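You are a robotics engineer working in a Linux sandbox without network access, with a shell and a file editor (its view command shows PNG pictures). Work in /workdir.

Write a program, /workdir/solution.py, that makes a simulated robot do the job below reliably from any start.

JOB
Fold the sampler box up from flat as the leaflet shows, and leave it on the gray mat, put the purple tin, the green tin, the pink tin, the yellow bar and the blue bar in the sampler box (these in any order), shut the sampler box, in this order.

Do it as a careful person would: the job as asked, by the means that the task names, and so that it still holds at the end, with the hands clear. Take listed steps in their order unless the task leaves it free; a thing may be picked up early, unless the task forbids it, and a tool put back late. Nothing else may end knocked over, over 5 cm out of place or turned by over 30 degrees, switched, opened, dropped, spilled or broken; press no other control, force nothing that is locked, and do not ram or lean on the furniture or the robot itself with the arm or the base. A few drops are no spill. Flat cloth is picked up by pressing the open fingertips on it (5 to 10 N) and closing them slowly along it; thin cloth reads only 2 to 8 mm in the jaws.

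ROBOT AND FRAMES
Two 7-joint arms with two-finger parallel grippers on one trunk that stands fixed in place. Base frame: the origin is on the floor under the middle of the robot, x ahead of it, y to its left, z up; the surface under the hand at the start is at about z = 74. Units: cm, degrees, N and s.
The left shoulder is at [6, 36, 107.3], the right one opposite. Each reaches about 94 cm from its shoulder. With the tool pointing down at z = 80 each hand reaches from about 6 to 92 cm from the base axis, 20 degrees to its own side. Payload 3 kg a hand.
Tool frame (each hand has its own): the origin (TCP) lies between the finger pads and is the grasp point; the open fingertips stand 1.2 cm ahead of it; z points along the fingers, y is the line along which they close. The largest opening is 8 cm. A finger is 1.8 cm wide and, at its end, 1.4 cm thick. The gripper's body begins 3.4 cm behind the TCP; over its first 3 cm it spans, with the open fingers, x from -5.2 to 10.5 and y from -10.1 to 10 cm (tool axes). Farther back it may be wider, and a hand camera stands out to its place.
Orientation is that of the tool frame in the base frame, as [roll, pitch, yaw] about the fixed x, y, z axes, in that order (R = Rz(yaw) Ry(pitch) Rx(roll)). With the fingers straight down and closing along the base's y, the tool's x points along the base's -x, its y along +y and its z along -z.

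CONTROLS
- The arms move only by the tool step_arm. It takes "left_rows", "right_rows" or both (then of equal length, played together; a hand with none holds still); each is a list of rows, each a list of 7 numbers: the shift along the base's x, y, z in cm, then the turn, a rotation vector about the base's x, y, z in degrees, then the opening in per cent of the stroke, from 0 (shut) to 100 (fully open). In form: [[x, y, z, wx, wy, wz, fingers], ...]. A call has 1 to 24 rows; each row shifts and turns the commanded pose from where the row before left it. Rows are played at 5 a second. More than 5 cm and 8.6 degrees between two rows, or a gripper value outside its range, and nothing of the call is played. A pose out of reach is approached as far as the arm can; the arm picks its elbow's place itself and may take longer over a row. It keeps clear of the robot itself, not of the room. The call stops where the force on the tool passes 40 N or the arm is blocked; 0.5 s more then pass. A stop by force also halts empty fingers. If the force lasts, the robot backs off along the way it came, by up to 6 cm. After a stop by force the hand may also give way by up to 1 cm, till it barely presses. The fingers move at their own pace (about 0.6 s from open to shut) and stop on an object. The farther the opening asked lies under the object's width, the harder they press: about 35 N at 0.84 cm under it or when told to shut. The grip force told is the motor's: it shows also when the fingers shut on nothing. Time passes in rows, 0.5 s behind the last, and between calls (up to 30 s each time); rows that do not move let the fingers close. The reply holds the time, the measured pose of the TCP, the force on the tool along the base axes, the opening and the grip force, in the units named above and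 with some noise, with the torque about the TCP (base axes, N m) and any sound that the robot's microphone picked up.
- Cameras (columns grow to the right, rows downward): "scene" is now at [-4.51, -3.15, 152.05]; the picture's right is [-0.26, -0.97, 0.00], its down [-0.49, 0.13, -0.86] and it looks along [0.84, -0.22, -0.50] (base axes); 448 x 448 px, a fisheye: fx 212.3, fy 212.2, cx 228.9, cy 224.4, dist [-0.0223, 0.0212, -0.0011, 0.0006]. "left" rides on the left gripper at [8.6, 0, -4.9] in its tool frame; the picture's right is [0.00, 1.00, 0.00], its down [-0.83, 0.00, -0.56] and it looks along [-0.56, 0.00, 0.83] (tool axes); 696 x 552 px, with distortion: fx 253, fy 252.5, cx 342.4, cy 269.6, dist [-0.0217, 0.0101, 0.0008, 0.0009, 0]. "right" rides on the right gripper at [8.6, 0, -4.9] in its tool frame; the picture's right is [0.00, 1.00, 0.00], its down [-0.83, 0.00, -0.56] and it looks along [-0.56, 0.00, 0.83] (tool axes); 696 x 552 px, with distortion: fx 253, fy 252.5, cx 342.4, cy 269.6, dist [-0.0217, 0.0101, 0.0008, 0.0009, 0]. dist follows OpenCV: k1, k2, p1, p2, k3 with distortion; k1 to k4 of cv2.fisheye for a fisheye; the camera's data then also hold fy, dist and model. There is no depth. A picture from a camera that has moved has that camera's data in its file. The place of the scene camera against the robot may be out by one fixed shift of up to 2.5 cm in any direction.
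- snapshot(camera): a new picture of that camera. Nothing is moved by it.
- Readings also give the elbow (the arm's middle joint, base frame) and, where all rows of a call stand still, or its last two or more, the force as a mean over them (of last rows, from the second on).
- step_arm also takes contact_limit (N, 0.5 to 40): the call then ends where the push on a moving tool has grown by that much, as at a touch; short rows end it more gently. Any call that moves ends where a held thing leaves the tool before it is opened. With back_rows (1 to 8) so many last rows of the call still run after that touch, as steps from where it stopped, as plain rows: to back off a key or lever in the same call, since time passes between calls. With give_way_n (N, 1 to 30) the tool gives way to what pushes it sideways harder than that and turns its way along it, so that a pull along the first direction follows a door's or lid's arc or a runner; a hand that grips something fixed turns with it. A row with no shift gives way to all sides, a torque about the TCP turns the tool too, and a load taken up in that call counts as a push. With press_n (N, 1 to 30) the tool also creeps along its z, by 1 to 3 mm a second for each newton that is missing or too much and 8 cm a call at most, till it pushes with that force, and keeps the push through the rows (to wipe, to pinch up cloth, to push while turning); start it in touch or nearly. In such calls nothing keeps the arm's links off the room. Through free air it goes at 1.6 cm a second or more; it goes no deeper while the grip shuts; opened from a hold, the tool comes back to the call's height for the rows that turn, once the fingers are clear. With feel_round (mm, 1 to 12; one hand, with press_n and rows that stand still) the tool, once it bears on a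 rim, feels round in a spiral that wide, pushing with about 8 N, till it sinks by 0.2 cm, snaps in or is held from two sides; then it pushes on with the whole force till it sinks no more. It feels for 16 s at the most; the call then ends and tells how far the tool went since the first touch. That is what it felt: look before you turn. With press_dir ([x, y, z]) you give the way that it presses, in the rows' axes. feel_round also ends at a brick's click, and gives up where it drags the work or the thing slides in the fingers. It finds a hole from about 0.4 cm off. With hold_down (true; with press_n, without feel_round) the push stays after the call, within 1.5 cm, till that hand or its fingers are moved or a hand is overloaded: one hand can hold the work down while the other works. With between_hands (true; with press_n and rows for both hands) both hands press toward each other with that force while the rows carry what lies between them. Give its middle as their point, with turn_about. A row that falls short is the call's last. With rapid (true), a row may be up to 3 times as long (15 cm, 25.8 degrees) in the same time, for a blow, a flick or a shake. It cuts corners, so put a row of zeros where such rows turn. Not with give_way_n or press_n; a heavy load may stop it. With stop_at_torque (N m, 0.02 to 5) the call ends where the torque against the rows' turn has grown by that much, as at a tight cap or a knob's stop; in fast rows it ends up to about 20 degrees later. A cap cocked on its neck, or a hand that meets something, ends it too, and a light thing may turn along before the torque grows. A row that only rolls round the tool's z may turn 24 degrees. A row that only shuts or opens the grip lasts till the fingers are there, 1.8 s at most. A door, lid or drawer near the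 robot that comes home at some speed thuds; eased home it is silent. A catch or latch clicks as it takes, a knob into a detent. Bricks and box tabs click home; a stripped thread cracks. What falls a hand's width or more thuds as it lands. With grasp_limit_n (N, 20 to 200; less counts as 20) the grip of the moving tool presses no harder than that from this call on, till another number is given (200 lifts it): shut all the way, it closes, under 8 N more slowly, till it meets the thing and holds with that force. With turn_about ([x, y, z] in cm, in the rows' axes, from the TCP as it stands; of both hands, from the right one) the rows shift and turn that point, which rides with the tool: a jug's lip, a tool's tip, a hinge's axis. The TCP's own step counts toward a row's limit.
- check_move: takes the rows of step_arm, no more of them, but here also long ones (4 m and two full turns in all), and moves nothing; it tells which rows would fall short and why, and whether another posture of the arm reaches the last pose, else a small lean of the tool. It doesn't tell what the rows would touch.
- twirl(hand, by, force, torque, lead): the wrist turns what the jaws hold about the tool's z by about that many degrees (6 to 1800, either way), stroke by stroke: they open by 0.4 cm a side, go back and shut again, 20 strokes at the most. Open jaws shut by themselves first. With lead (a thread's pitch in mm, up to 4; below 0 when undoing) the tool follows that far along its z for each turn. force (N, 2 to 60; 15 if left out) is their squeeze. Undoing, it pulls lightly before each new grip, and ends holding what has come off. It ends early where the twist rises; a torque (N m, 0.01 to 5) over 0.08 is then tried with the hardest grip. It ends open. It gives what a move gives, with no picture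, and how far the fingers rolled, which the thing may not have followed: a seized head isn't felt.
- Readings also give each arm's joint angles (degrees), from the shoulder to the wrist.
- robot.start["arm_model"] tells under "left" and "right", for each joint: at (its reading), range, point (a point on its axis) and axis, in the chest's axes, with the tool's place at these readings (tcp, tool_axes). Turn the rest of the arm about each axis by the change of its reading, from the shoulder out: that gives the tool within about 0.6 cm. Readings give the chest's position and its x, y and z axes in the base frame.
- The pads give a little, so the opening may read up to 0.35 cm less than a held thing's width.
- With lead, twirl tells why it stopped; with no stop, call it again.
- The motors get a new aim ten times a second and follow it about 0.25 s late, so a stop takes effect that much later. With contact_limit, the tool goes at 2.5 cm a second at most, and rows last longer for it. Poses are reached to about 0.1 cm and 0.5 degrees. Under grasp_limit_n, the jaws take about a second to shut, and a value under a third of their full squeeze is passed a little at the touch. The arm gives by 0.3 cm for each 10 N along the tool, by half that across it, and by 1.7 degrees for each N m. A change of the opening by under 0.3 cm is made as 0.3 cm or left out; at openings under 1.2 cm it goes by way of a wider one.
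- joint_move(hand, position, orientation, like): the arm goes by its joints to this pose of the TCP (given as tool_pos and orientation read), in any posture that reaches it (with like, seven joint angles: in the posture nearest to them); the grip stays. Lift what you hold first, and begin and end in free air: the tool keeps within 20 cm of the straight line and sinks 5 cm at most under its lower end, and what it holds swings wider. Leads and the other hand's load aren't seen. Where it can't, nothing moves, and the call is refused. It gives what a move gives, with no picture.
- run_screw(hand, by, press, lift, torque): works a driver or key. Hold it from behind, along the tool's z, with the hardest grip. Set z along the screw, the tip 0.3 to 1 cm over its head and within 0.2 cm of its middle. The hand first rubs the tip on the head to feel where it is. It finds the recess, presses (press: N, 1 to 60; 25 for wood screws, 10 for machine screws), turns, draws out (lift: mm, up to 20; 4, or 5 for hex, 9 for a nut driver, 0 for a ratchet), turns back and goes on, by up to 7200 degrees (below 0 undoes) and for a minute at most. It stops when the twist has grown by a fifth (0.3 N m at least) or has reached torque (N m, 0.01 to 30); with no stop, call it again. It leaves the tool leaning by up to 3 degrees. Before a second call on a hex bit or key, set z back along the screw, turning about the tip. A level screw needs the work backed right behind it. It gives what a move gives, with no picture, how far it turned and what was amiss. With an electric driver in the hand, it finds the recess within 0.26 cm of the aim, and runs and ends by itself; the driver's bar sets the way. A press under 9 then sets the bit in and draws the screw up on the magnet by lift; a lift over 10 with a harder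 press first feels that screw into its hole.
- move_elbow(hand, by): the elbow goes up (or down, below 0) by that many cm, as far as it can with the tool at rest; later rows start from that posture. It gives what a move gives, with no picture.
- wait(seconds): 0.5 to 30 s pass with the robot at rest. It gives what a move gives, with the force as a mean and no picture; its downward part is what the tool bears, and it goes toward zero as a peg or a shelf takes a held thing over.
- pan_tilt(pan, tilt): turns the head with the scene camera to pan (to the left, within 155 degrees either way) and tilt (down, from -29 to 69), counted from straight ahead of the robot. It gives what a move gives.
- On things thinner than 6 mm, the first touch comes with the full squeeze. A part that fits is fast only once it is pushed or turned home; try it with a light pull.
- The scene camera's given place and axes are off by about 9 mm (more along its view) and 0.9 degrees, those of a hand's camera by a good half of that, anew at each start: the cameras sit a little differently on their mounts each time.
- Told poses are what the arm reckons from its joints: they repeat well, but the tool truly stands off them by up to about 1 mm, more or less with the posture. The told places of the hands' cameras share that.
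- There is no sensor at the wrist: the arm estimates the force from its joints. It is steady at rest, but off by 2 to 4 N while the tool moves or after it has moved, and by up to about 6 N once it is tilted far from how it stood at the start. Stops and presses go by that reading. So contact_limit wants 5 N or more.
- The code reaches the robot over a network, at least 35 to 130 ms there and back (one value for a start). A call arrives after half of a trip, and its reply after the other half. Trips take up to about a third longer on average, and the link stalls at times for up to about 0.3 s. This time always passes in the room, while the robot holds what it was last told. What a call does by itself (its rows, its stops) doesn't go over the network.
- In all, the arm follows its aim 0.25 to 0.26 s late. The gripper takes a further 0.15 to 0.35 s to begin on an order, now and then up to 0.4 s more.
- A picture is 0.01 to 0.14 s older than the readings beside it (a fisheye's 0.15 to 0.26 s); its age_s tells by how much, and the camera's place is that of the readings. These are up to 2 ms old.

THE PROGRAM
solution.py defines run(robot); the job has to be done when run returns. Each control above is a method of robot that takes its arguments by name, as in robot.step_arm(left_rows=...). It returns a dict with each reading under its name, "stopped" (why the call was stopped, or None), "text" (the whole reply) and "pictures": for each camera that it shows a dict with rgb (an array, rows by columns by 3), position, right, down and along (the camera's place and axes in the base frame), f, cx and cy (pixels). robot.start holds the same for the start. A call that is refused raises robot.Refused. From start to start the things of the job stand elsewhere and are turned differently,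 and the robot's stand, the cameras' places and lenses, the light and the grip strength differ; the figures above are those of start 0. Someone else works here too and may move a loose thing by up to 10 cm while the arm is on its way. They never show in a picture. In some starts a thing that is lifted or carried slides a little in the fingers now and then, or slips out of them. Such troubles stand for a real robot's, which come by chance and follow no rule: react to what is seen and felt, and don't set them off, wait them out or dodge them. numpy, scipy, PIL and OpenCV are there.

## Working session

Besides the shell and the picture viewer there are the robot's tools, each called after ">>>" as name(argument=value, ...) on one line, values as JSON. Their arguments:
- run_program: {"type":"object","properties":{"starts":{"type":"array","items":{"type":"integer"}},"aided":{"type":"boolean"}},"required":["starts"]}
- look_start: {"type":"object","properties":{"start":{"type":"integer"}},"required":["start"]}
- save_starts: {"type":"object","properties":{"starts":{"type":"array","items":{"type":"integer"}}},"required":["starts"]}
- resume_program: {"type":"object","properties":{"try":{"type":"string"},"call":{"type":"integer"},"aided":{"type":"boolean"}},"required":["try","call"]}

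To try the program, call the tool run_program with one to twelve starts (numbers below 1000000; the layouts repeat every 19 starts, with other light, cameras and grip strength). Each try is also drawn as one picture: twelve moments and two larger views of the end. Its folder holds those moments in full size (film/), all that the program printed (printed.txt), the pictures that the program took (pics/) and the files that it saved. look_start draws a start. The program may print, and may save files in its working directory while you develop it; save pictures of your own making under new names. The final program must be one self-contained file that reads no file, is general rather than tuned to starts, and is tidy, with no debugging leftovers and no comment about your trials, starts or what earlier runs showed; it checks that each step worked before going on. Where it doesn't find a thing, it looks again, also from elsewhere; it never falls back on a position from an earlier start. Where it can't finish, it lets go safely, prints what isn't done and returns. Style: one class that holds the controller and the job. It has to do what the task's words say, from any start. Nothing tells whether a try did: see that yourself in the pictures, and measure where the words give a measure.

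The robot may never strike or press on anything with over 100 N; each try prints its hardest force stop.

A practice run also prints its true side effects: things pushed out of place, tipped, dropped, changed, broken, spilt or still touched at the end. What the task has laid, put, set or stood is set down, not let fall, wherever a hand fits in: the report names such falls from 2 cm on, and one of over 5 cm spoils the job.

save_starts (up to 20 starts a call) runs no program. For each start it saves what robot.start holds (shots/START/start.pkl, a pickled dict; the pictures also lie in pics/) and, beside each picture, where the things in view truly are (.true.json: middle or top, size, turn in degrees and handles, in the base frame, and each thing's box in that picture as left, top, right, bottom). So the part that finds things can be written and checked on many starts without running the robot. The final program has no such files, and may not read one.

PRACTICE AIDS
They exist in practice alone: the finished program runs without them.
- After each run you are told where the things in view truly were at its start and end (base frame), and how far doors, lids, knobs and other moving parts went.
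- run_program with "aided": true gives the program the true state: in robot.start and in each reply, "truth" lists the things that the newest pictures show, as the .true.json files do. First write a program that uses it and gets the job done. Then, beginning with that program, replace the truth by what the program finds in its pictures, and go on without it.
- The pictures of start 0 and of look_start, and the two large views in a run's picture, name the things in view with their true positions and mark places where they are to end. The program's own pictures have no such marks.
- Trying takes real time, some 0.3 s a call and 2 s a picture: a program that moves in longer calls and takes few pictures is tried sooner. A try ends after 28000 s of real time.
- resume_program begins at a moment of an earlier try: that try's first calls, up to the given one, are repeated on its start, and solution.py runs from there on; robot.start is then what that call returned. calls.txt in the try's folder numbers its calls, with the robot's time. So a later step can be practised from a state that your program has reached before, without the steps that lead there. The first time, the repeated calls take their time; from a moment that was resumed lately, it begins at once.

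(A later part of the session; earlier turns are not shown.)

View /workdir/pics/t.png

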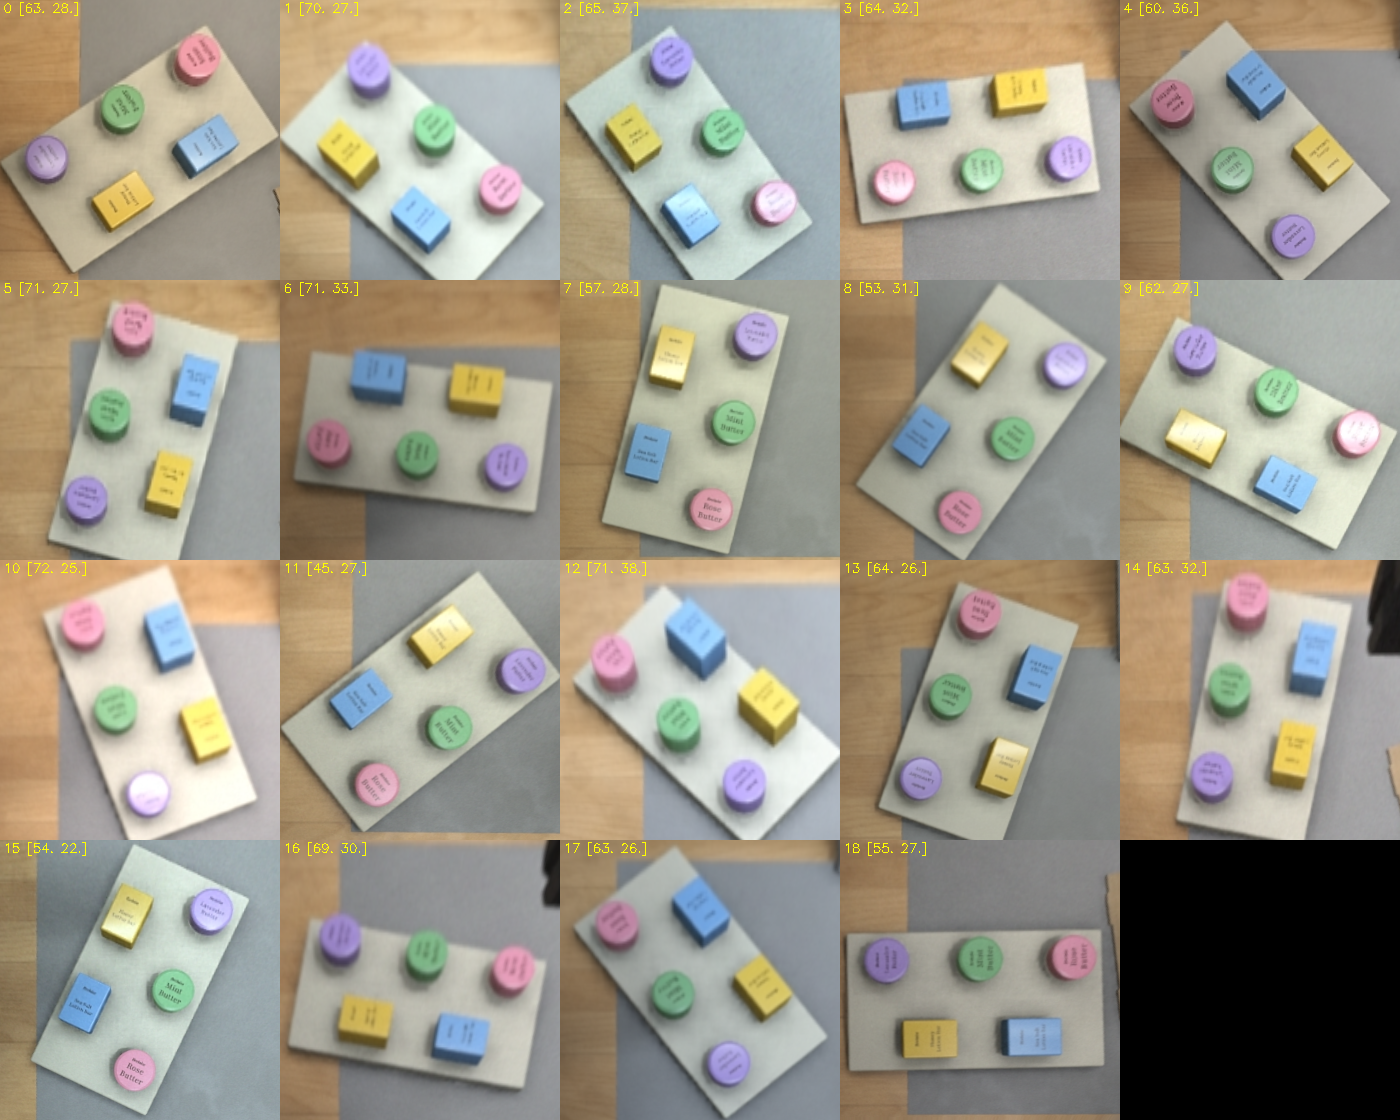

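```bash
cd /workdir && ls && wc -l src/*.py *.py && cat src/a_head.py src/model.py
```

```text
__pycache__
aided.py
build.py
colours.py
data.py
dev.py
dims.py
job.py
kin.py
lib.py
mock.py
packer.py
pics
runs
shots
solution.py
src
src_053
stages.py
stages_045.py
start0
summ.py
summ2.py
track.py
vis.py
viz.py
    47 src/a_head.py
   120 src/b_motion.py
   140 src/c_vision.py
   249 src/d_steps.py
    59 src/model.py
    99 aided.py
     6 build.py
    28 colours.py
    14 data.py
    51 dev.py
    19 dims.py
   102 job.py
    32 kin.py
    85 lib.py
    51 mock.py
   614 packer.py
     6 solution.py
   165 stages.py
   165 stages_045.py
    10 summ.py
    18 summ2.py
    21 track.py
    30 vis.py
    31 viz.py
  2162 total
"""Folds the sampler box up from flat, packs the tins and bars into it and shuts it.

The box's frame has its origin under the middle of the base, on the mat. Y points to the lid, X to the side that
is turned toward the robot. Lengths are in cm, angles in degrees.
"""
import re

import cv2
import numpy as np
from scipy import ndimage
from scipy.spatial.transform import Rotation

HANDS = ('left', 'right')
UP = np.array([0.0, 0.0, 1.0])
TO_LID = np.array([0.0, 1.0, 0.0])

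# The hand: fingertips ahead of the TCP, a finger's thickness, the middle of each wrist's range of turn.
TIP, FINGER = 1.2, 1.4
STIFFNESS = 24.0
WRIST_MIDDLE = {'left': 5.0, 'right': 75.0}

# The mat: its height and half its depth and width.
MAT_Z, MAT_HALF = 74.04, np.array([19.5, 44.5])

# The blank: hinges from the middle of the base, and widths of the panels.
CARD, HINGE_Z = 0.25, 0.125
SIDE_X, EAR_Y, WALL_Y, WING_X = 9.13, 7.27, 7.56, 8.72
WALL, WALL_TOP, INNER, LID, FLAP = 5.25, 0.57, 5.4, 14.25, 4.4
RIM_Z = HINGE_Z + WALL


def sin(degrees):
    return np.sin(np.radians(degrees))


def cos(degrees):
    return np.cos(np.radians(degrees))


def wrap(degrees, about=0.0):
    return (degrees - about + 180.0) % 360.0 - 180.0 + about


def turn(axis, degrees=1.0):
    return Rotation.from_rotvec(np.radians(degrees) * np.asarray(axis, float)).as_matrix()


def blank_panels():
    """For each panel: the one it hangs on, a point of its hinge, the way from there out, and its outline when flat."""
    def mirrored(half):
        return half + [(-x, y) for x, y in half[::-1]]

    top, inner = -WALL_Y - WALL, -WALL_Y - WALL - WALL_TOP
    tab, foot = inner - INNER, inner - INNER + 0.22
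    lid, flap = WALL_Y + WALL, WALL_Y + WALL + LID
    panels = {
        'base': (None, (0, 0), (0, 1), mirrored([(SIDE_X, -WALL_Y), (SIDE_X, WALL_Y)])),
        'front': ('base', (0, -WALL_Y), (0, -1), mirrored([(9.22, -WALL_Y), (9.22, top)])),
        'top': ('front', (0, top), (0, -1), mirrored([(8.86, top), (8.86, inner)])),
        'inner': ('top', (0, inner), (0, -1), mirrored([(8.86, inner), (8.59, foot), (6.7, foot), (6.55, tab),
                                                         (3.25, tab), (3.1, foot)])),
        'back': ('base', (0, WALL_Y), (0, 1), mirrored([(9.22, WALL_Y), (9.22, lid)])),
        'lid': ('back', (0, lid), (0, 1), mirrored([(WING_X, lid), (WING_X, flap)])),
        'flap': ('lid', (0, flap), (0, 1), mirrored([(8.21, flap), (7.04, flap + FLAP)]))}
    for side, name in ((1, 'near'), (-1, 'far')):
        rim = SIDE_X + WALL
        panels[name + ' side'] = ('base', (SIDE_X * side, 0), (side, 0),
                                  [(x * side, y) for x, y in ((SIDE_X, -EAR_Y), (rim, -EAR_Y), (rim, EAR_Y), (SIDE_X, EAR_Y))])
        wing = [(0, 0.65), (0.8, 0.8), (1.8, 1.45), (3.08, 2.9), (4.43, 5.45), (4.43, 11.95), (0, 13.65)]
        panels[name + ' wing'] = ('lid', (WING_X * side, 0), (side, 0), [((WING_X + u) * side, lid + s) for u, s in wing])
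        ear = [(9.4, EAR_Y), (rim - 0.17, EAR_Y), (rim - 0.17, 11.35), (13.12, 13.23), (9.4, 13.23)]
        for end, place in ((1, ' back ear'), (-1, ' front ear')):
            panels[name + place] = (name + ' side', (0, EAR_Y * end), (0, end), [(x * side, y * end) for x, y in ear])
    return panels


def outline_marks():
    """Points along the panels' outlines when flat, each with its panel and its ways along the edge and outward."""
    marks = []
    for index, (*_, outline) in enumerate(PANELS.values()):
        corners = np.array(outline, np.float32)
        sense = np.sign(cv2.contourArea(corners, oriented=True))
        for start, end in zip(corners, np.roll(corners, -1, 0)):
            length = np.linalg.norm(end - start)
            x, y = (end - start) / length
            marks += [(index, (*(start + s * np.array([x, y])), 0), (x, y, 0), (sense * y, -sense * x, 0))
                      for s in np.arange(0.4, length - 0.3, 0.5)]
    return [np.array(column) for column in zip(*marks)]


def panel_chart():
    """The flat blank drawn at 20 pixels a cm around the pixel (700, 700), each panel in its number; -1 is beside it."""
    chart = np.full((1400, 1400), -1, np.int16)
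    for index, (*_, outline) in enumerate(PANELS.values()):
        cv2.fillPoly(chart, [np.int32(np.round(np.array(outline) * 20 + 700))], index)
    return chart


PANELS = blank_panels()
HINGES = list(PANELS)[1:]
MARK_PANEL, MARK_PLACE, MARK_ALONG, MARK_OUT = outline_marks()
CHART = panel_chart()

# What is fitted to the pictures besides the hinges' angles: the box's pose and how each camera sits on its mount.
POSE = ['x', 'y', 'yaw']
MOUNTS = {hand: [f'{hand} {kind} {axis}' for kind in ('shift', 'tilt') for axis in 'xyz'] for hand in HANDS}
```

```bash
cd /workdir && cat src/b_motion.py src/c_vision.py
```

```text
class BoxPacker:
    def __init__(self, robot):
        self.robot = robot
        self.now = robot.start
        self.jaw = {hand: self.now[hand + '_finger_gap'] for hand in HANDS}
        self.aim = {}
        self.load = None
        self.mat = None
        self.state = {'x': 0.0, 'y': 0.0, 'yaw': 180.0, **dict.fromkeys(HINGES + MOUNTS['left'] + MOUNTS['right'], 0.0)}

    @property
    def origin(self):
        return np.array([self.state['x'], self.state['y'], MAT_Z])

    @property
    def axes(self):
        return turn(UP, self.state['yaw'])

    # ------------------------------------------------------------------ motion

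    def pose(self, hand):
        return (np.array(self.now[hand + '_tool_pos'], float),
                Rotation.from_euler('xyz', self.now[hand + '_orientation'], degrees=True).as_matrix())

    def tips(self, hand):
        """Where the fingertips are in the box's frame."""
        place, turned = self.pose(hand)
        return self.axes.T @ (place + TIP * turned[:, 2] - self.origin)

    def at(self, point, facing, lean=0.0, edge=None, **more):
        """A stop of a path, with the fingertips at a point of the box's frame.

        The camera's side of the hand faces `facing`, and the hand leans toward the lid by `lean`. With `edge`, a
        direction, the point is where the outer edge of the fingertip on that side goes.
        """
        turned = turn([-lean, 0, 0]) @ turn(UP, facing) @ np.diag([1.0, -1.0, -1.0])
        place = np.asarray(point, float) - TIP * turned[:, 2]
        if edge is not None:
            place -= turned[:, 1] * np.sign(turned[:, 1] @ edge) * (FINGER + more.get('gap', 0.0) / 2)
        return dict(place=self.origin + self.axes @ place, turned=self.axes @ turned, **more)

    def by(self, x, y, z, **more):
        """A stop that lies a shift along the box's axes from the one before."""
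        return dict(by=self.axes @ [x, y, z], **more)

    def poses(self, hand, path):
        """The poses and openings, one for each row, that lead through the stops of a path."""
        def split(matrix):
            yaw = wrap(np.degrees(np.arctan2(-matrix[0, 1], matrix[1, 1])), WRIST_MIDDLE[hand])
            return yaw, turn(UP, -yaw) @ matrix

        poses = [(*self.aim[hand], self.jaw[hand])]
        for stop in path:
            place, turned, gap = poses[-1]
            shift, new_gap = stop.get('place', place) + stop.get('by', 0.0) - place, stop.get('gap', gap)
            (yaw, lean), (new_yaw, new_lean) = split(turned), split(stop.get('turned', turned))
            tilt = Rotation.from_matrix(new_lean @ lean.T).as_rotvec(degrees=True)
            count = int(np.ceil(max(np.linalg.norm(shift) / stop.get('step', 4.0), stop.get('rows', 1),
                                    np.hypot(new_yaw - yaw, np.linalg.norm(tilt)) / 8.0) - 1e-6))
            poses += [(place + shift * part, turn(UP, yaw + (new_yaw - yaw) * part) @ turn(tilt, part) @ lean,
                       gap + (new_gap - gap) * part if stop.get('ramp') else new_gap)
                      for part in np.arange(1, count + 1) / count]
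        return poses[1:]

    def row(self, hand, place, turned, gap):
        shift, twist = place - self.aim[hand][0], Rotation.from_matrix(turned @ self.aim[hand][1].T).as_rotvec(degrees=True)
        part = 1 / max(1.0, np.linalg.norm(shift) / 4.9, np.linalg.norm(twist) / 8.5)
        self.aim[hand], self.jaw[hand] = (self.aim[hand][0] + shift * part, turn(twist, part) @ self.aim[hand][1]), gap
        return [*map(float, shift * part), *map(float, twist * part), float(np.clip(gap / 8 * 100, 0, 100))]

    def play(self, rows, options):
        self.now = self.robot.step_arm(**rows, **options)

    def try_move(self, left=None, right=None, onward=False, **options):
        """Moves one hand or both along their paths and tells whether they got through.

        A path starts from the measured pose, or with `onward` from the last aim of a hand that is pushed off it.
        Card that slides off a finger counts as a lost load and ends a call; the path then goes on.
        """
        paths = {hand: path for hand, path in zip(HANDS, (left, right)) if path}
        self.aim.update({hand: self.pose(hand) for hand in paths if not onward or hand not in self.aim})
        plans = {hand: self.poses(hand, path) for hand, path in paths.items()}
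        count, done = max(map(len, plans.values())), 0
        while done < count:
            part = range(done, min(done + 24, count))
            self.play({hand + '_rows': [self.row(hand, *plan[min(i, len(plan) - 1)]) for i in part]
                       for hand, plan in plans.items()}, options)
            stop = self.now['stopped'] or ''
            if stop or 'out of reach' in self.now['text']:
                self.aim = {hand: self.pose(hand) for hand in plans}
                if 'left the tool' not in stop or self.load:
                    return False
                done += max(int(re.search(r'row (\d+)', stop).group(1)) - 1, 0)
            else:
                done = part.stop
        return True

    def move(self, left=None, right=None, **options):
        if not self.try_move(left, right, **options):
            raise RuntimeError(self.now['stopped'] or 'a pose is out of reach')

    def go(self, hand, path, **options):
        self.move(**{hand: path}, **options)

    def wait(self, seconds):
        self.now = self.robot.wait(seconds=seconds)

    def press(self, hand, force):
        """Bears down on what is just under the hand; the push stays until the hand is moved."""
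        for _ in range(5):
            missing = force - self.now[hand + '_contact_force'][2]
            if missing < 3:
                return
            self.go(hand, [dict(by=-UP * missing / STIFFNESS, step=0.3)], onward=True)
        raise RuntimeError('there is nothing to bear on')

    def rise(self, height, *hands):
        """Lifts the hands straight up till their fingertips are at least that high."""
        self.move(**{hand: [dict(by=UP * max(height - self.tips(hand)[2], 0), step=2.5)] for hand in hands or HANDS})

    # ------------------------------------------------------------------ seeing

    def view(self, hand):
        """A new picture, with how warm and how light it is: card is warm and the mat is not, whatever the shade."""
        view = dict(self.robot.snapshot(camera=hand)['pictures'][hand], hand=hand)
        view['hands'] = {each: (*self.pose(each), self.now[each + '_finger_gap']) for each in HANDS}
        rgb = cv2.GaussianBlur(view['rgb'].astype(np.float32), (0, 0), 0.8)
        total = rgb.sum(2) + 15
        view['tone'] = np.dstack([(rgb[..., 0] - rgb[..., 2]) / total, np.log(total)])
        return view

    def camera(self, view, state=None):
        """The place and axes of a view's camera, corrected for how it sits on its mount."""
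        mount = np.array([(state or self.state)[name] for name in MOUNTS[view['hand']]])
        axes = np.column_stack([view['right'], view['down'], view['along']])
        return view['position'] + axes @ mount[:3], axes @ turn(mount[3:])

    def project(self, view, points, state=None):
        """Pixels of points of the base frame; those outside the field of view go far off the picture."""
        eye, axes = self.camera(view, state)
        local = (points - eye) @ axes
        x, y = np.moveaxis(local[..., :2] / np.maximum(local[..., 2:], 1e-3), -1, 0)
        k1, k2, p1, p2, k3 = view['dist']
        r2 = np.minimum(x * x + y * y, 5.0)
        scale = 1 + r2 * (k1 + r2 * (k2 + r2 * k3))
        x, y = x * scale + 2 * p1 * x * y + p2 * (r2 + 2 * x * x), y * scale + 2 * p2 * x * y + p1 * (r2 + 2 * y * y)
        pixels = np.stack([view['cx'] + view['f'] * x, view['cy'] + view['fy'] * y], -1)
        return np.where((r2 < 5.0)[..., None], pixels, -1e3)

    def shown(self, view, points):
        """Which points are in the picture and not behind a hand."""
        pixels, eye = self.project(view, points), self.camera(view)[0]
        free = ((pixels > 4) & (pixels < np.array(view['rgb'].shape[1::-1]) - 5)).all(-1)
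        for hand, (place, turned, gap) in view['hands'].items():
            boxes = [((-2.9, -11, -11), (2.9, 11, -2.9))]
            for side in (1, -1):
                boxes += [((-1.3, side * (gap / 2 - 0.3), -3.4), (1.3, side * (gap / 2 + 1.8), 1.6)),
                          ((-1.4, side * (gap / 2 - 0.3), -3.4), (1.4, side * (gap / 2 + 3.2), -0.4))]
            if hand != view['hand']:
                boxes += [((-5.8, -2.8, -9), (11.3, 2.8, -4)), ((-5.5, -5.5, -35), (5.5, 5.5, -10))]
            start, rays = (eye - place) @ turned, (points - eye) @ turned + 1e-9
            for corner, opposite in boxes:
                one, other = (corner - start) / rays, (opposite - start) / rays
                free &= np.maximum(np.minimum(one, other).max(-1), 0) > np.minimum(np.maximum(one, other).min(-1), 1)
        return free

    def on_mat(self, points, margin=0.0):
        return (np.abs(points[..., :2] - self.mat) < MAT_HALF - margin).all(-1)

    @staticmethod
    def sample(image, pixels):
        return cv2.remap(image, pixels.astype(np.float32), None, cv2.INTER_LINEAR, borderMode=cv2.BORDER_REPLICATE)

    @staticmethod
    def frames(state):
        """For each panel, the turn and the shift that take it from the flat blank to its place in the base frame."""
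        frames = {None: (turn(UP, state['yaw']), np.array([state['x'], state['y'], MAT_Z + HINGE_Z]))}
        for name, (parent, hinge, out, _) in PANELS.items():
            fold, hinge, (turned, shift) = turn([out[1], -out[0], 0], state.get(name, 0.0)), np.array([*hinge, 0]), frames[parent]
            frames[name] = turned @ fold, shift + turned @ (hinge - fold @ hinge)
        return [np.array(column) for column in zip(*map(frames.get, PANELS))]

    @staticmethod
    def first_hit(frames, eye, points):
        """For the rays from the eye through the points: the panel that each meets (or -1), and how far along."""
        turned, shift = frames
        start = np.einsum('pij,pi->pj', turned, eye - shift)[:, None]
        rays = (points - eye) @ turned
        reach = -start[..., 2] / (rays[..., 2] + 1e-9)
        cell = np.clip((start + reach[..., None] * rays)[..., :2] * 20 + 700.5, 0, 1399).astype(int)
        reach[(CHART[cell[..., 1], cell[..., 0]] != np.arange(len(turned))[:, None]) | (reach < 0)] = np.inf
        return np.where(np.isfinite(reach.min(0)), reach.argmin(0), -1), reach.min(0)

    def edges(self, view, state):
        """The marks of the panels' outlines that should show as edges, and what lies behind them."""
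        frames, eye = self.frames(state), self.camera(view, state)[0]
        turned, shift = frames[0][MARK_PANEL], frames[1][MARK_PANEL]
        place, along, out = (np.einsum('nij,nj->ni', turned, flat) for flat in (MARK_PLACE, MARK_ALONG, MARK_OUT))
        place, normal = place + shift, turned[..., 2]
        distance = np.linalg.norm(place - eye, axis=1)
        across = np.cross(along, place - eye)
        across *= (np.sign((across * out).sum(1)) / np.linalg.norm(across, axis=1))[:, None]
        step = across * np.maximum(0.3, distance / 90)[:, None]
        (inside, _), (behind, depth) = (self.first_hit(frames, eye, place + way * step) for way in (-1, 1))
        depth = (depth - 1) * distance
        alike = (behind >= 0) & (np.abs((frames[0][behind, :, 2] * normal).sum(1)) > 0.85)
        keep = (inside == MARK_PANEL) & ~alike & (depth > -0.8) & self.shown(view, place)
        crease = depth < 0
        face = np.where(crease, np.sign(((eye - place) * normal).sum(1)), np.sign((across * normal).sum(1)))
        flat = MARK_PLACE + CARD / 2 * (face[:, None] * UP - crease[:, None] * MARK_OUT)
        ray = place + step - eye
        ground = eye + ray * ((MAT_Z - eye[2]) / np.minimum(ray[:, 2], -1e-6))[:, None]
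        before_mat = (behind < 0) & (self.on_mat(ground, 0.8) if self.mat is not None else True)
        pixel = self.project(view, place, state)
        tangent, outward = (self.project(view, place + 0.05 * way, state) - pixel for way in (along, across))
        way = tangent[:, ::-1] * [1, -1] / (np.linalg.norm(tangent, axis=1)[:, None] + 1e-9)
        zoom = (way * outward).sum(1) / 0.05
        edges = dict(panel=MARK_PANEL, flat=flat, way=way * np.sign(zoom)[:, None], zoom=np.abs(zoom), before_mat=before_mat)
        return {key: value[keep & (np.linalg.norm(tangent, axis=1) > 0.1)] for key, value in edges.items()}

    def edge_pixels(self, view, edges, state):
        turned, shift = self.frames(state)
        return self.project(view, np.einsum('nij,nj->ni', turned[edges['panel']], edges['flat']) + shift[edges['panel']], state)

    def match(self, view, state, reach):
        """Looks for each edge within `reach` of its place, and adds how far off (pixels) and how clear (0 to 1) it is."""
        edges = self.edges(view, state)
        if not len(edges['panel']):
            return dict(edges, pixel=np.zeros((0, 2)), off=np.zeros(0), clear=np.zeros(0))
        pixel, way, parts = self.edge_pixels(view, edges, state), edges['way'][:, None], np.linspace(-1, 1, 41)
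        offsets = np.maximum(reach * edges['zoom'], 2.0)[:, None] * parts
        line = pixel[:, None] + offsets[..., None] * way
        warmer, lighter = np.moveaxis(self.sample(view['tone'], line - 1.5 * way) - self.sample(view['tone'], line + 1.5 * way), -1, 0)
        strength = np.where(edges['before_mat'][:, None], np.maximum(warmer, 0) / 0.12, np.hypot(warmer / 0.1, lighter / 0.4))
        best = (np.tanh(strength) * (1 - 0.4 * parts ** 2)).argmax(1)[:, None]
        peak, middle = np.take_along_axis(strength, best, 1), np.take_along_axis(offsets, best, 1)
        weight = np.maximum(strength - 0.6 * peak, 0) * (np.abs(offsets - middle) < 3) + 1e-9
        return dict(edges, pixel=pixel, off=(weight * offsets).sum(1) / weight.sum(1), clear=np.clip(1.5 * peak[:, 0] - 0.3, 0, 1))

    def fit(self, views, state, play, reaches=(1.2, 0.8, 0.5, 0.3, 0.2, 0.2)):
        """Moves the outlines onto the pictures' edges; `play` names what may change, and by about how much."""
        names, prior = list(play), state
        stiff = 1 / np.array(list(play.values())) ** 2
        for reach in reaches:
            slopes, offs, noises, weights = [], [], [], []
            for view in views:
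                edges = self.match(view, state, reach)
                moved = [self.edge_pixels(view, edges, {**state, name: state[name] + 0.01}) - edges['pixel'] for name in names]
                slopes.append((np.array(moved) * edges['way']).sum(2).T / 0.01)
                offs.append(edges['off'])
                noises.append(0.6 + 0.03 * edges['zoom'] + 0.25 * (reach - 0.2) * edges['zoom'])
                weights.append(edges['clear'] * np.where(edges['before_mat'], 0.3, 0.06))
            slope, off, noise, weight = map(np.concatenate, (slopes, offs, noises, weights))
            strain, change = np.array([state[name] - prior[name] for name in names]), np.zeros(len(names))
            for _ in range(6):
                trust = weight / noise ** 2 / (1 + ((off - slope @ change) / (2 * noise)) ** 2) ** 2
                change = np.linalg.solve(slope.T * trust @ slope + np.diag(stiff), slope.T @ (trust * off) - stiff * strain)
            state = {**state, **{name: state[name] + step for name, step in zip(names, change)}}
        return state
```

```bash
cd /workdir && cat src/d_steps.py
```

```text
    # ------------------------------------------------------------------ folding

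    def slide_blank(self, x, y, grip):
        """Drags the blank under the right hand's fingertips to a place, its lid to the right."""
        def error():
            return np.array([x, y, self.origin[2]]) - self.origin, wrap(180 - self.state['yaw'])

        self.move(left=[self.at((0, -14, 20), -90, gap=8)], right=[self.at((0, grip, 10), 0, gap=8)])
        self.look()
        self.go('right', [self.at((0, grip, 1.3), 0, step=2.5), self.at((0, grip, 0.45), 0, step=0.4)])
        for _ in range(5):
            self.look('left')
            shift, twist = error()
            if np.linalg.norm(shift) < 0.5 and abs(twist) < 1.5:
                break
            place, turned = self.pose('right')
            goal = self.origin + shift + turn(UP, twist) @ (place - self.origin)
            path = [dict(rows=2), dict(place=goal, turned=turn(UP, twist) @ turned, step=1.0, rows=max(3, abs(twist) / 2.5))]
            self.go('right', path, press_n=8, press_dir=[0, 0, -1])
        self.rise(8, 'right')

    def pin(self, hand, y, **other):
        """Holds the blank down with open fingertips."""
        self.move(**{hand: [self.at((0, y, 10), 0, gap=8)]}, **other)
        self.look()
        self.go(hand, [self.at((0, y, 1.4), 0, step=2.5), self.at((0, y, 0.55), 0, step=0.5)])
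        self.press(hand, 26)

    def lift_edge(self, hand, hinge, out, width, facing, first, arc):
        """Raises a flat panel by its cut edge with the back of a finger, and follows `arc` under it.

        A short first stroke sets the crease, so that the edge stands high enough to get under it.
        """
        def at(reach, z, **more):
            return self.at(hinge + out * reach + UP * (z + floor), facing, edge=-out, gap=0, **more)

        def start(z):
            return [at(width + 0.6, z, step=0.25), at(width + 0.1, z, step=0.25), at(width - 0.6, z, step=0.35)]

        floor = 0.0
        self.go(hand, [at(width - 2.4, 8)])
        self.look(hand)
        self.go(hand, [at(width - 2.4, 2, step=2.5), at(width - 2.4, 0.7, step=0.7)])
        self.go(hand, [at(width - 2.4, -0.1, step=0.2), dict(rows=1)])
        floor = self.tips(hand)[2] - CARD
        self.go(hand, [at(width - 2.4, 0.8), at(width + 0.7, 0.8), at(width + 0.7, 0.55)], onward=True)
        self.note('floor %.3f' % floor)
        stroke = [at(width * cos(a) - 0.6, 0.1 + width * sin(a), step=0.33 if a < 15 else 0.5)
                  for a in np.arange(10, first + 1, 9.5)]
        self.go(hand, start(0.1) + stroke + [at(width + 0.7, width * sin(first), step=0.9), at(width + 0.7, 0.55, step=1)])
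        self.note('one')
        self.go(hand, start(0.35 if first > 40 else 0.16) + [at(reach, z, step=0.55) for reach, z in arc], contact_limit=16)
        self.note('two')

    def fold(self, hand, hinge, out, width, facing, end, hold, lean=0):
        """Raises a flat panel and bends it on to the angle `end`, from which it springs back."""
        hinge, out = np.array([*hinge, 0.0]), np.array([*out, 0.0])

        def at(angle, **more):
            radius = width - 1.1
            point = (hinge + out * (radius * cos(angle) + 0.15 * sin(angle))
                     + UP * (HINGE_Z + radius * sin(angle) - 0.15 * cos(angle)))
            return self.at(point, facing, lean * np.clip((angle - 84) / 50, 0, 1), edge=-out, **more)

        self.lift_edge(hand, hinge, out, width, facing, 29,
                       [(width * cos(a) - 0.5, width * sin(a) - 0.45) for a in (20, 32, 44, 56, 68)])
        self.go(hand, [at(a) for a in np.linspace(84, end - 12, 6)] + [at(end, step=0.25)])
        self.note('end')
        if hold:
            self.wait(hold)
        self.go(hand, [at(a) for a in np.linspace(end - 18, 55, 6)] + [dict(by=UP * 6)])

    def fold_side(self, side):
        """The hand whose shoulder is farther off folds the near side, the other one the far side."""
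        hand, holder, end = ('left', 'right', -1) if side > 0 else ('right', 'left', 1)
        self.pin(holder, -11.5 * end, **{hand: [self.at((13.4 * side, 5.5 * end, 10), 90 * end, gap=0)]})
        self.fold(hand, (SIDE_X * side, 5.5 * end), (side, 0), WALL, 90 * end, 146, 4)
        self.rise(10)

    def fold_ear(self, side, end):
        """One hand clamps the side while the other sweeps its ear in and squeezes it against the side."""
        hand, holder = ('right', 'left') if end > 0 else ('left', 'right')

        def clamp(x, z, **more):
            return self.at((side * x, -5 * end, z), -90 * end, -20 * end, **more)

        def at(x, y, z=3.15, **more):
            return self.at((side * x, end * y, z), 90 * end, 12 * end, **more)

        def sweep(angle, z=3.15, **more):
            return at(SIDE_X - 3.9 * sin(angle) + 3.2, EAR_Y + 3.9 * cos(angle), z, **more)

        self.move(**{holder: [clamp(9.7, 9, gap=4)], hand: [sweep(-38, 9, gap=5)]})
        self.look()
        self.go(holder, [clamp(9.7, 8), clamp(9.7, 3, step=1.7)])
        self.go(holder, [clamp(9.5, 3, gap=0, rows=5), clamp(9.3, 3, rows=2)], grasp_limit_n=20)
        self.look(hand)
        self.go(hand, [sweep(-38, 8), sweep(-38, step=1.7)] + [sweep(a) for a in range(-20, 121, 14)])
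        self.go(hand, [at(SIDE_X - 0.2, 3.9, rows=2), at(SIDE_X - 0.21, 3.9, gap=0.65, ramp=True, rows=6), dict(rows=5)])
        self.note('pinch')
        self.go(hand, [at(SIDE_X - 0.2, 3.9, gap=5, ramp=True, rows=4), *map(sweep, (120, 100, 80, 65)), sweep(65, 9, step=2)])
        self.go(holder, [dict(gap=3, rows=4), dict(by=UP * 6, step=2)])

    def roll_front(self):
        """Raises the front wall, creases its top, rolls the inner wall down over the ears and clicks it home."""
        x = 5.8

        def edge(y, z, lean, toward, **more):
            return self.at((x, y - WALL_Y, z), 0, -lean, edge=toward * TO_LID, gap=0.7, **more)

        def pads(inner, outer, z, **more):
            return self.at((x, (inner + outer) / 2 - WALL_Y, z), 0, gap=inner - outer, ramp=True, **more)

        self.move(left=[self.at((x, -18, 10), 0, gap=0)], right=[self.at((0, 6.8, 10), 90, 12, gap=0)])
        self.look()
        self.go('right', [self.at((0, 6.8, 2.4), 90, 12, step=2), self.at((0, 6.8, 1.5), 90, 12, step=0.4)])
        self.press('right', 20)
        knee = WALL + WALL_TOP / 2
        self.lift_edge('left', np.array([x, -WALL_Y - knee, 0]), -TO_LID, INNER + WALL_TOP / 2, 0, 48,
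                       [(10.55 * cos(a) - knee, 10.55 * sin(a) - 0.85) for a in (15, 30, 45, 60)])
        self.look('left')
        self.go('left', [edge(-2.5, 9.05, 10, 1, step=0.7), edge(0.5, 9.25, 22, 1, step=0.7), edge(2.6, 8.95, 35, 1, step=0.7)])
        self.note('up')
        self.go('left', [edge(0.6, 6.7, 35, -1, step=0.25), edge(0.8, 5.8, 35, -1, step=0.25)])
        self.note('on')
        self.go('right', [dict(by=UP * 1.5, step=0.5), self.at((0, 16, 5), 90, 15, gap=8, step=2)])
        self.go('left', [edge(0.85, 5.2, 35, -1, step=0.2), edge(0.85, 4.6, 35, -1, step=0.2)], onward=True)
        self.note('creased')
        self.go('right', [self.at((0, 16, 1.3), 90, 15, step=2), self.at((0, 16, 0.7), 90, 15, step=0.4)])
        self.press('right', 15)
        self.go('left', [edge(0.9, 6.2, 35, -1, step=0.3), pads(3.6, 2.9, 6.4, step=0.5), pads(3.9, -3.7, 6.3, rows=6)], onward=True)
        self.note('astride')
        self.latch_front()

    def latch_front(self):
        x = 5.8

        def pads(inner, outer, z, **more):
            return self.at((x, (inner + outer) / 2 - WALL_Y, z), 0, gap=inner - outer, ramp=True, **more)

        stops = ((3.9, -3.5, 5.0), (3.8, -2.4, 3.9), (3.3, -1.1, 2.9), (2.8, -0.5, 1.9), (2.5, -0.3, 1.15))
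        self.go('left', [pads(*stop, step=0.4) for stop in stops], onward=True, contact_limit=22, grasp_limit_n=200)
        self.note('in')
        self.go('right', [dict(by=UP * 3, step=0.6)], onward=True)
        self.go('left', [pads(1.1, -0.15, 1.15, rows=5), pads(1.1, -0.15, 0.85, rows=2)], onward=True)
        self.note('pads')
        self.go('left', [dict(gap=0, rows=6)], grasp_limit_n=20)
        self.note('shut')
        for _ in range(10):
            self.go('left', [dict(by=-UP * 0.2, rows=2)], onward=True)
            if 'click' in self.now['text'] or self.now['left_contact_force'][2] > 34:
                break
        self.note('down')
        if 'click' not in self.now['text']:
            raise RuntimeError('the front wall did not click home')
        self.go('left', [pads(0.6, 0, 1.0, step=0.4), pads(1.6, -0.9, 1.0, rows=5)], onward=True)
        self.press('left', 27)
        self.note('seat')
        self.rise(10)

    def fold_lid_part(self, side, end, hold):
        """Folds a wing of the lid, or with side 0 its flap, while the left hand holds the lid down."""
        def holder(z, y=14.8, **more):
            return self.at((-1.7 * side or -2, y + (side == 0), z + 0.5), 90, -35, **more)

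        edge_y = WALL_Y + WALL + LID
        hinge, out, facing = ((WING_X * side, 23.6), (side, 0), 90) if side else ((5.5, edge_y), (0, 1), 0)
        self.move(left=[holder(9, 6, gap=8)], right=[dict(rows=2), self.at((*np.add(hinge, 3.4 * np.array(out)), 9), facing, gap=0)])
        self.look('right')
        self.go('left', [holder(7.5, 12), holder(1.4, step=2.5), holder(0.55, step=0.5)])
        self.press('left', 26)
        self.fold('right', hinge, out, FLAP, facing, end, hold, lean=0 if side else 30)
        self.rise(9)

    def under_lid(self, back, reach=2.5, **more):
        """The right fingertips under the lid's far edge, with the back wall and the lid in line at that angle."""
        far = (WALL + LID + 0.1) * np.array([cos(back), sin(back)]) + 0.15 * np.array([sin(back), -cos(back)])
        way = max(back, 45)
        y, z = far + [WALL_Y, HINGE_Z] - reach * np.array([cos(way), sin(way)]) + [0.64, -0.64]
        return self.at((0, y, z), 90, 45, **more)

    def raise_back(self):
        """Tilts the box by its front wall to get a finger under the lid, and raises the back wall with it."""
        def roll(tilt, z=1.45, **more):
            return self.at((0, -7.3 + 0.4 * (cos(tilt) - 1) - z * sin(tilt), 0.4 * sin(tilt) + z * cos(tilt)), 0, -tilt, **more)

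        self.move(left=[roll(0, 10, gap=4)], right=[self.at((0, 31, 10), 90, 20, gap=2)])
        self.look()
        self.move(left=[roll(0, 8), roll(0, step=2)], right=[self.at((0, 32, 9), 90, 45), self.at((0, 32, 5), 90, 45)])
        self.go('left', [dict(gap=0, rows=7)], grasp_limit_n=25)
        self.go('left', [roll(tilt) for tilt in (4, 8, 12, 16)])
        self.look('right')
        self.go('right', [self.under_lid(23, step=1.5)])
        self.go('left', [roll(tilt) for tilt in (12, 8, 4, 0)])
        self.press('left', 15)
        self.go('right', [self.under_lid(a, 2.5 - 0.7 * a / 90) for a in np.linspace(28, 98, 14)])
        self.note('back')
        self.go('right', [self.under_lid(a) for a in np.linspace(90, 34, 7)] + [self.by(0, 4, -1)])
        self.go('left', [dict(gap=4, rows=4), dict(by=UP * 9, step=2)])

    # ------------------------------------------------------------------ shutting

    def shut_lid(self):
        """The right hand brings the lid over and then backs the box, while the left one tucks the flap in."""
        pivot = np.array([WALL_Y, RIM_Z])

        def hold(y, z, **more):
            return self.at((0, y - 4.5 * cos(20), z - 4 * sin(20)), 0, -20, **more)

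        def on_lid(angle, reach, **more):
            lift = CARD / 2 + 0.9 * abs(sin(angle - 45))
            y, z = pivot + reach * np.array([-sin(angle), cos(angle)]) + lift * np.array([cos(angle), sin(angle)])
            return self.at((0, y, z), 90, 45, **more)

        def astride(angle, flap, gap=3.5, above=0.0, **more):
            along, normal = np.array([-sin(angle), cos(angle)]), np.array([cos(angle), sin(angle)])
            jaws, outside = np.array([cos(20), sin(20)]), along * sin(flap) + normal * cos(flap)
            inset = (CARD / 2 * (cos(flap) - 1) - 3.5 * jaws @ outside) / sin(flap)
            y, z = pivot + (LID - inset) * along + CARD / 2 * normal - jaws * gap / 2 + above * np.array([-jaws[1], jaws[0]])
            return self.at((0, y, z), 0, -20, gap=gap, ramp=True, **more)

        def behind(y, z, **more):
            return self.at((0, y + 0.74, z - 0.52), 90, 35, **more)

        self.move(left=[hold(-7.3, 11, gap=8)], right=[self.under_lid(26, -2, gap=0)])
        self.look()
        back = self.state['back'] - 3
        self.move(left=[hold(-7.3, 6.8, step=2), hold(-7.3, 5.85, step=0.4)],
                  right=[self.under_lid(back - 2, -1), self.under_lid(back + 1)], grasp_limit_n=200)
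        self.press('left', 10)
        self.go('right', [self.under_lid(a, 2.0) for a in np.linspace(back + 8, 92, 10)] + [on_lid(a, 12.6) for a in (12, 18, 24, 29)])
        self.note('29')
        self.go('left', [dict(by=UP, step=0.7), hold(-13, 7.5, step=2), hold(-15, 16, gap=3.5)])
        self.go('right', [on_lid(36, 12.6), on_lid(43, 12.3), on_lid(50, 11.8), on_lid(56, 11), on_lid(56, 6, step=1.2)])
        self.look('left')
        self.go('left', [astride(56, 80, above=6), astride(56, 80, above=2), astride(60, 78, step=1)])
        self.note('taken')
        self.go('right', [self.by(0, 3, 0, step=1.5), behind(10, 7, gap=8), behind(9, 4.8, step=1.5), behind(7.7, 4.8, step=0.5)])
        self.go('left', [astride(64, 88, rows=3), astride(65, 106, rows=4), dict(rows=2)])
        self.look('left')
        self.go('left', [astride(72, 104, rows=3), astride(77, 101, rows=3)], contact_limit=12)
        self.note('77')
        self.go('left', [astride(79, 100, 8, rows=8)])
        self.go('left', [astride(a, 179 - a, 8, rows=2) for a in (83, 87, 89.5)], contact_limit=12)
        self.note('down')
        self.wait(4)
        self.go('left', [dict(by=UP * 8, step=1)])
        self.go('right', [self.by(0, 2, 0, step=0.5), dict(by=UP * 10)])
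```

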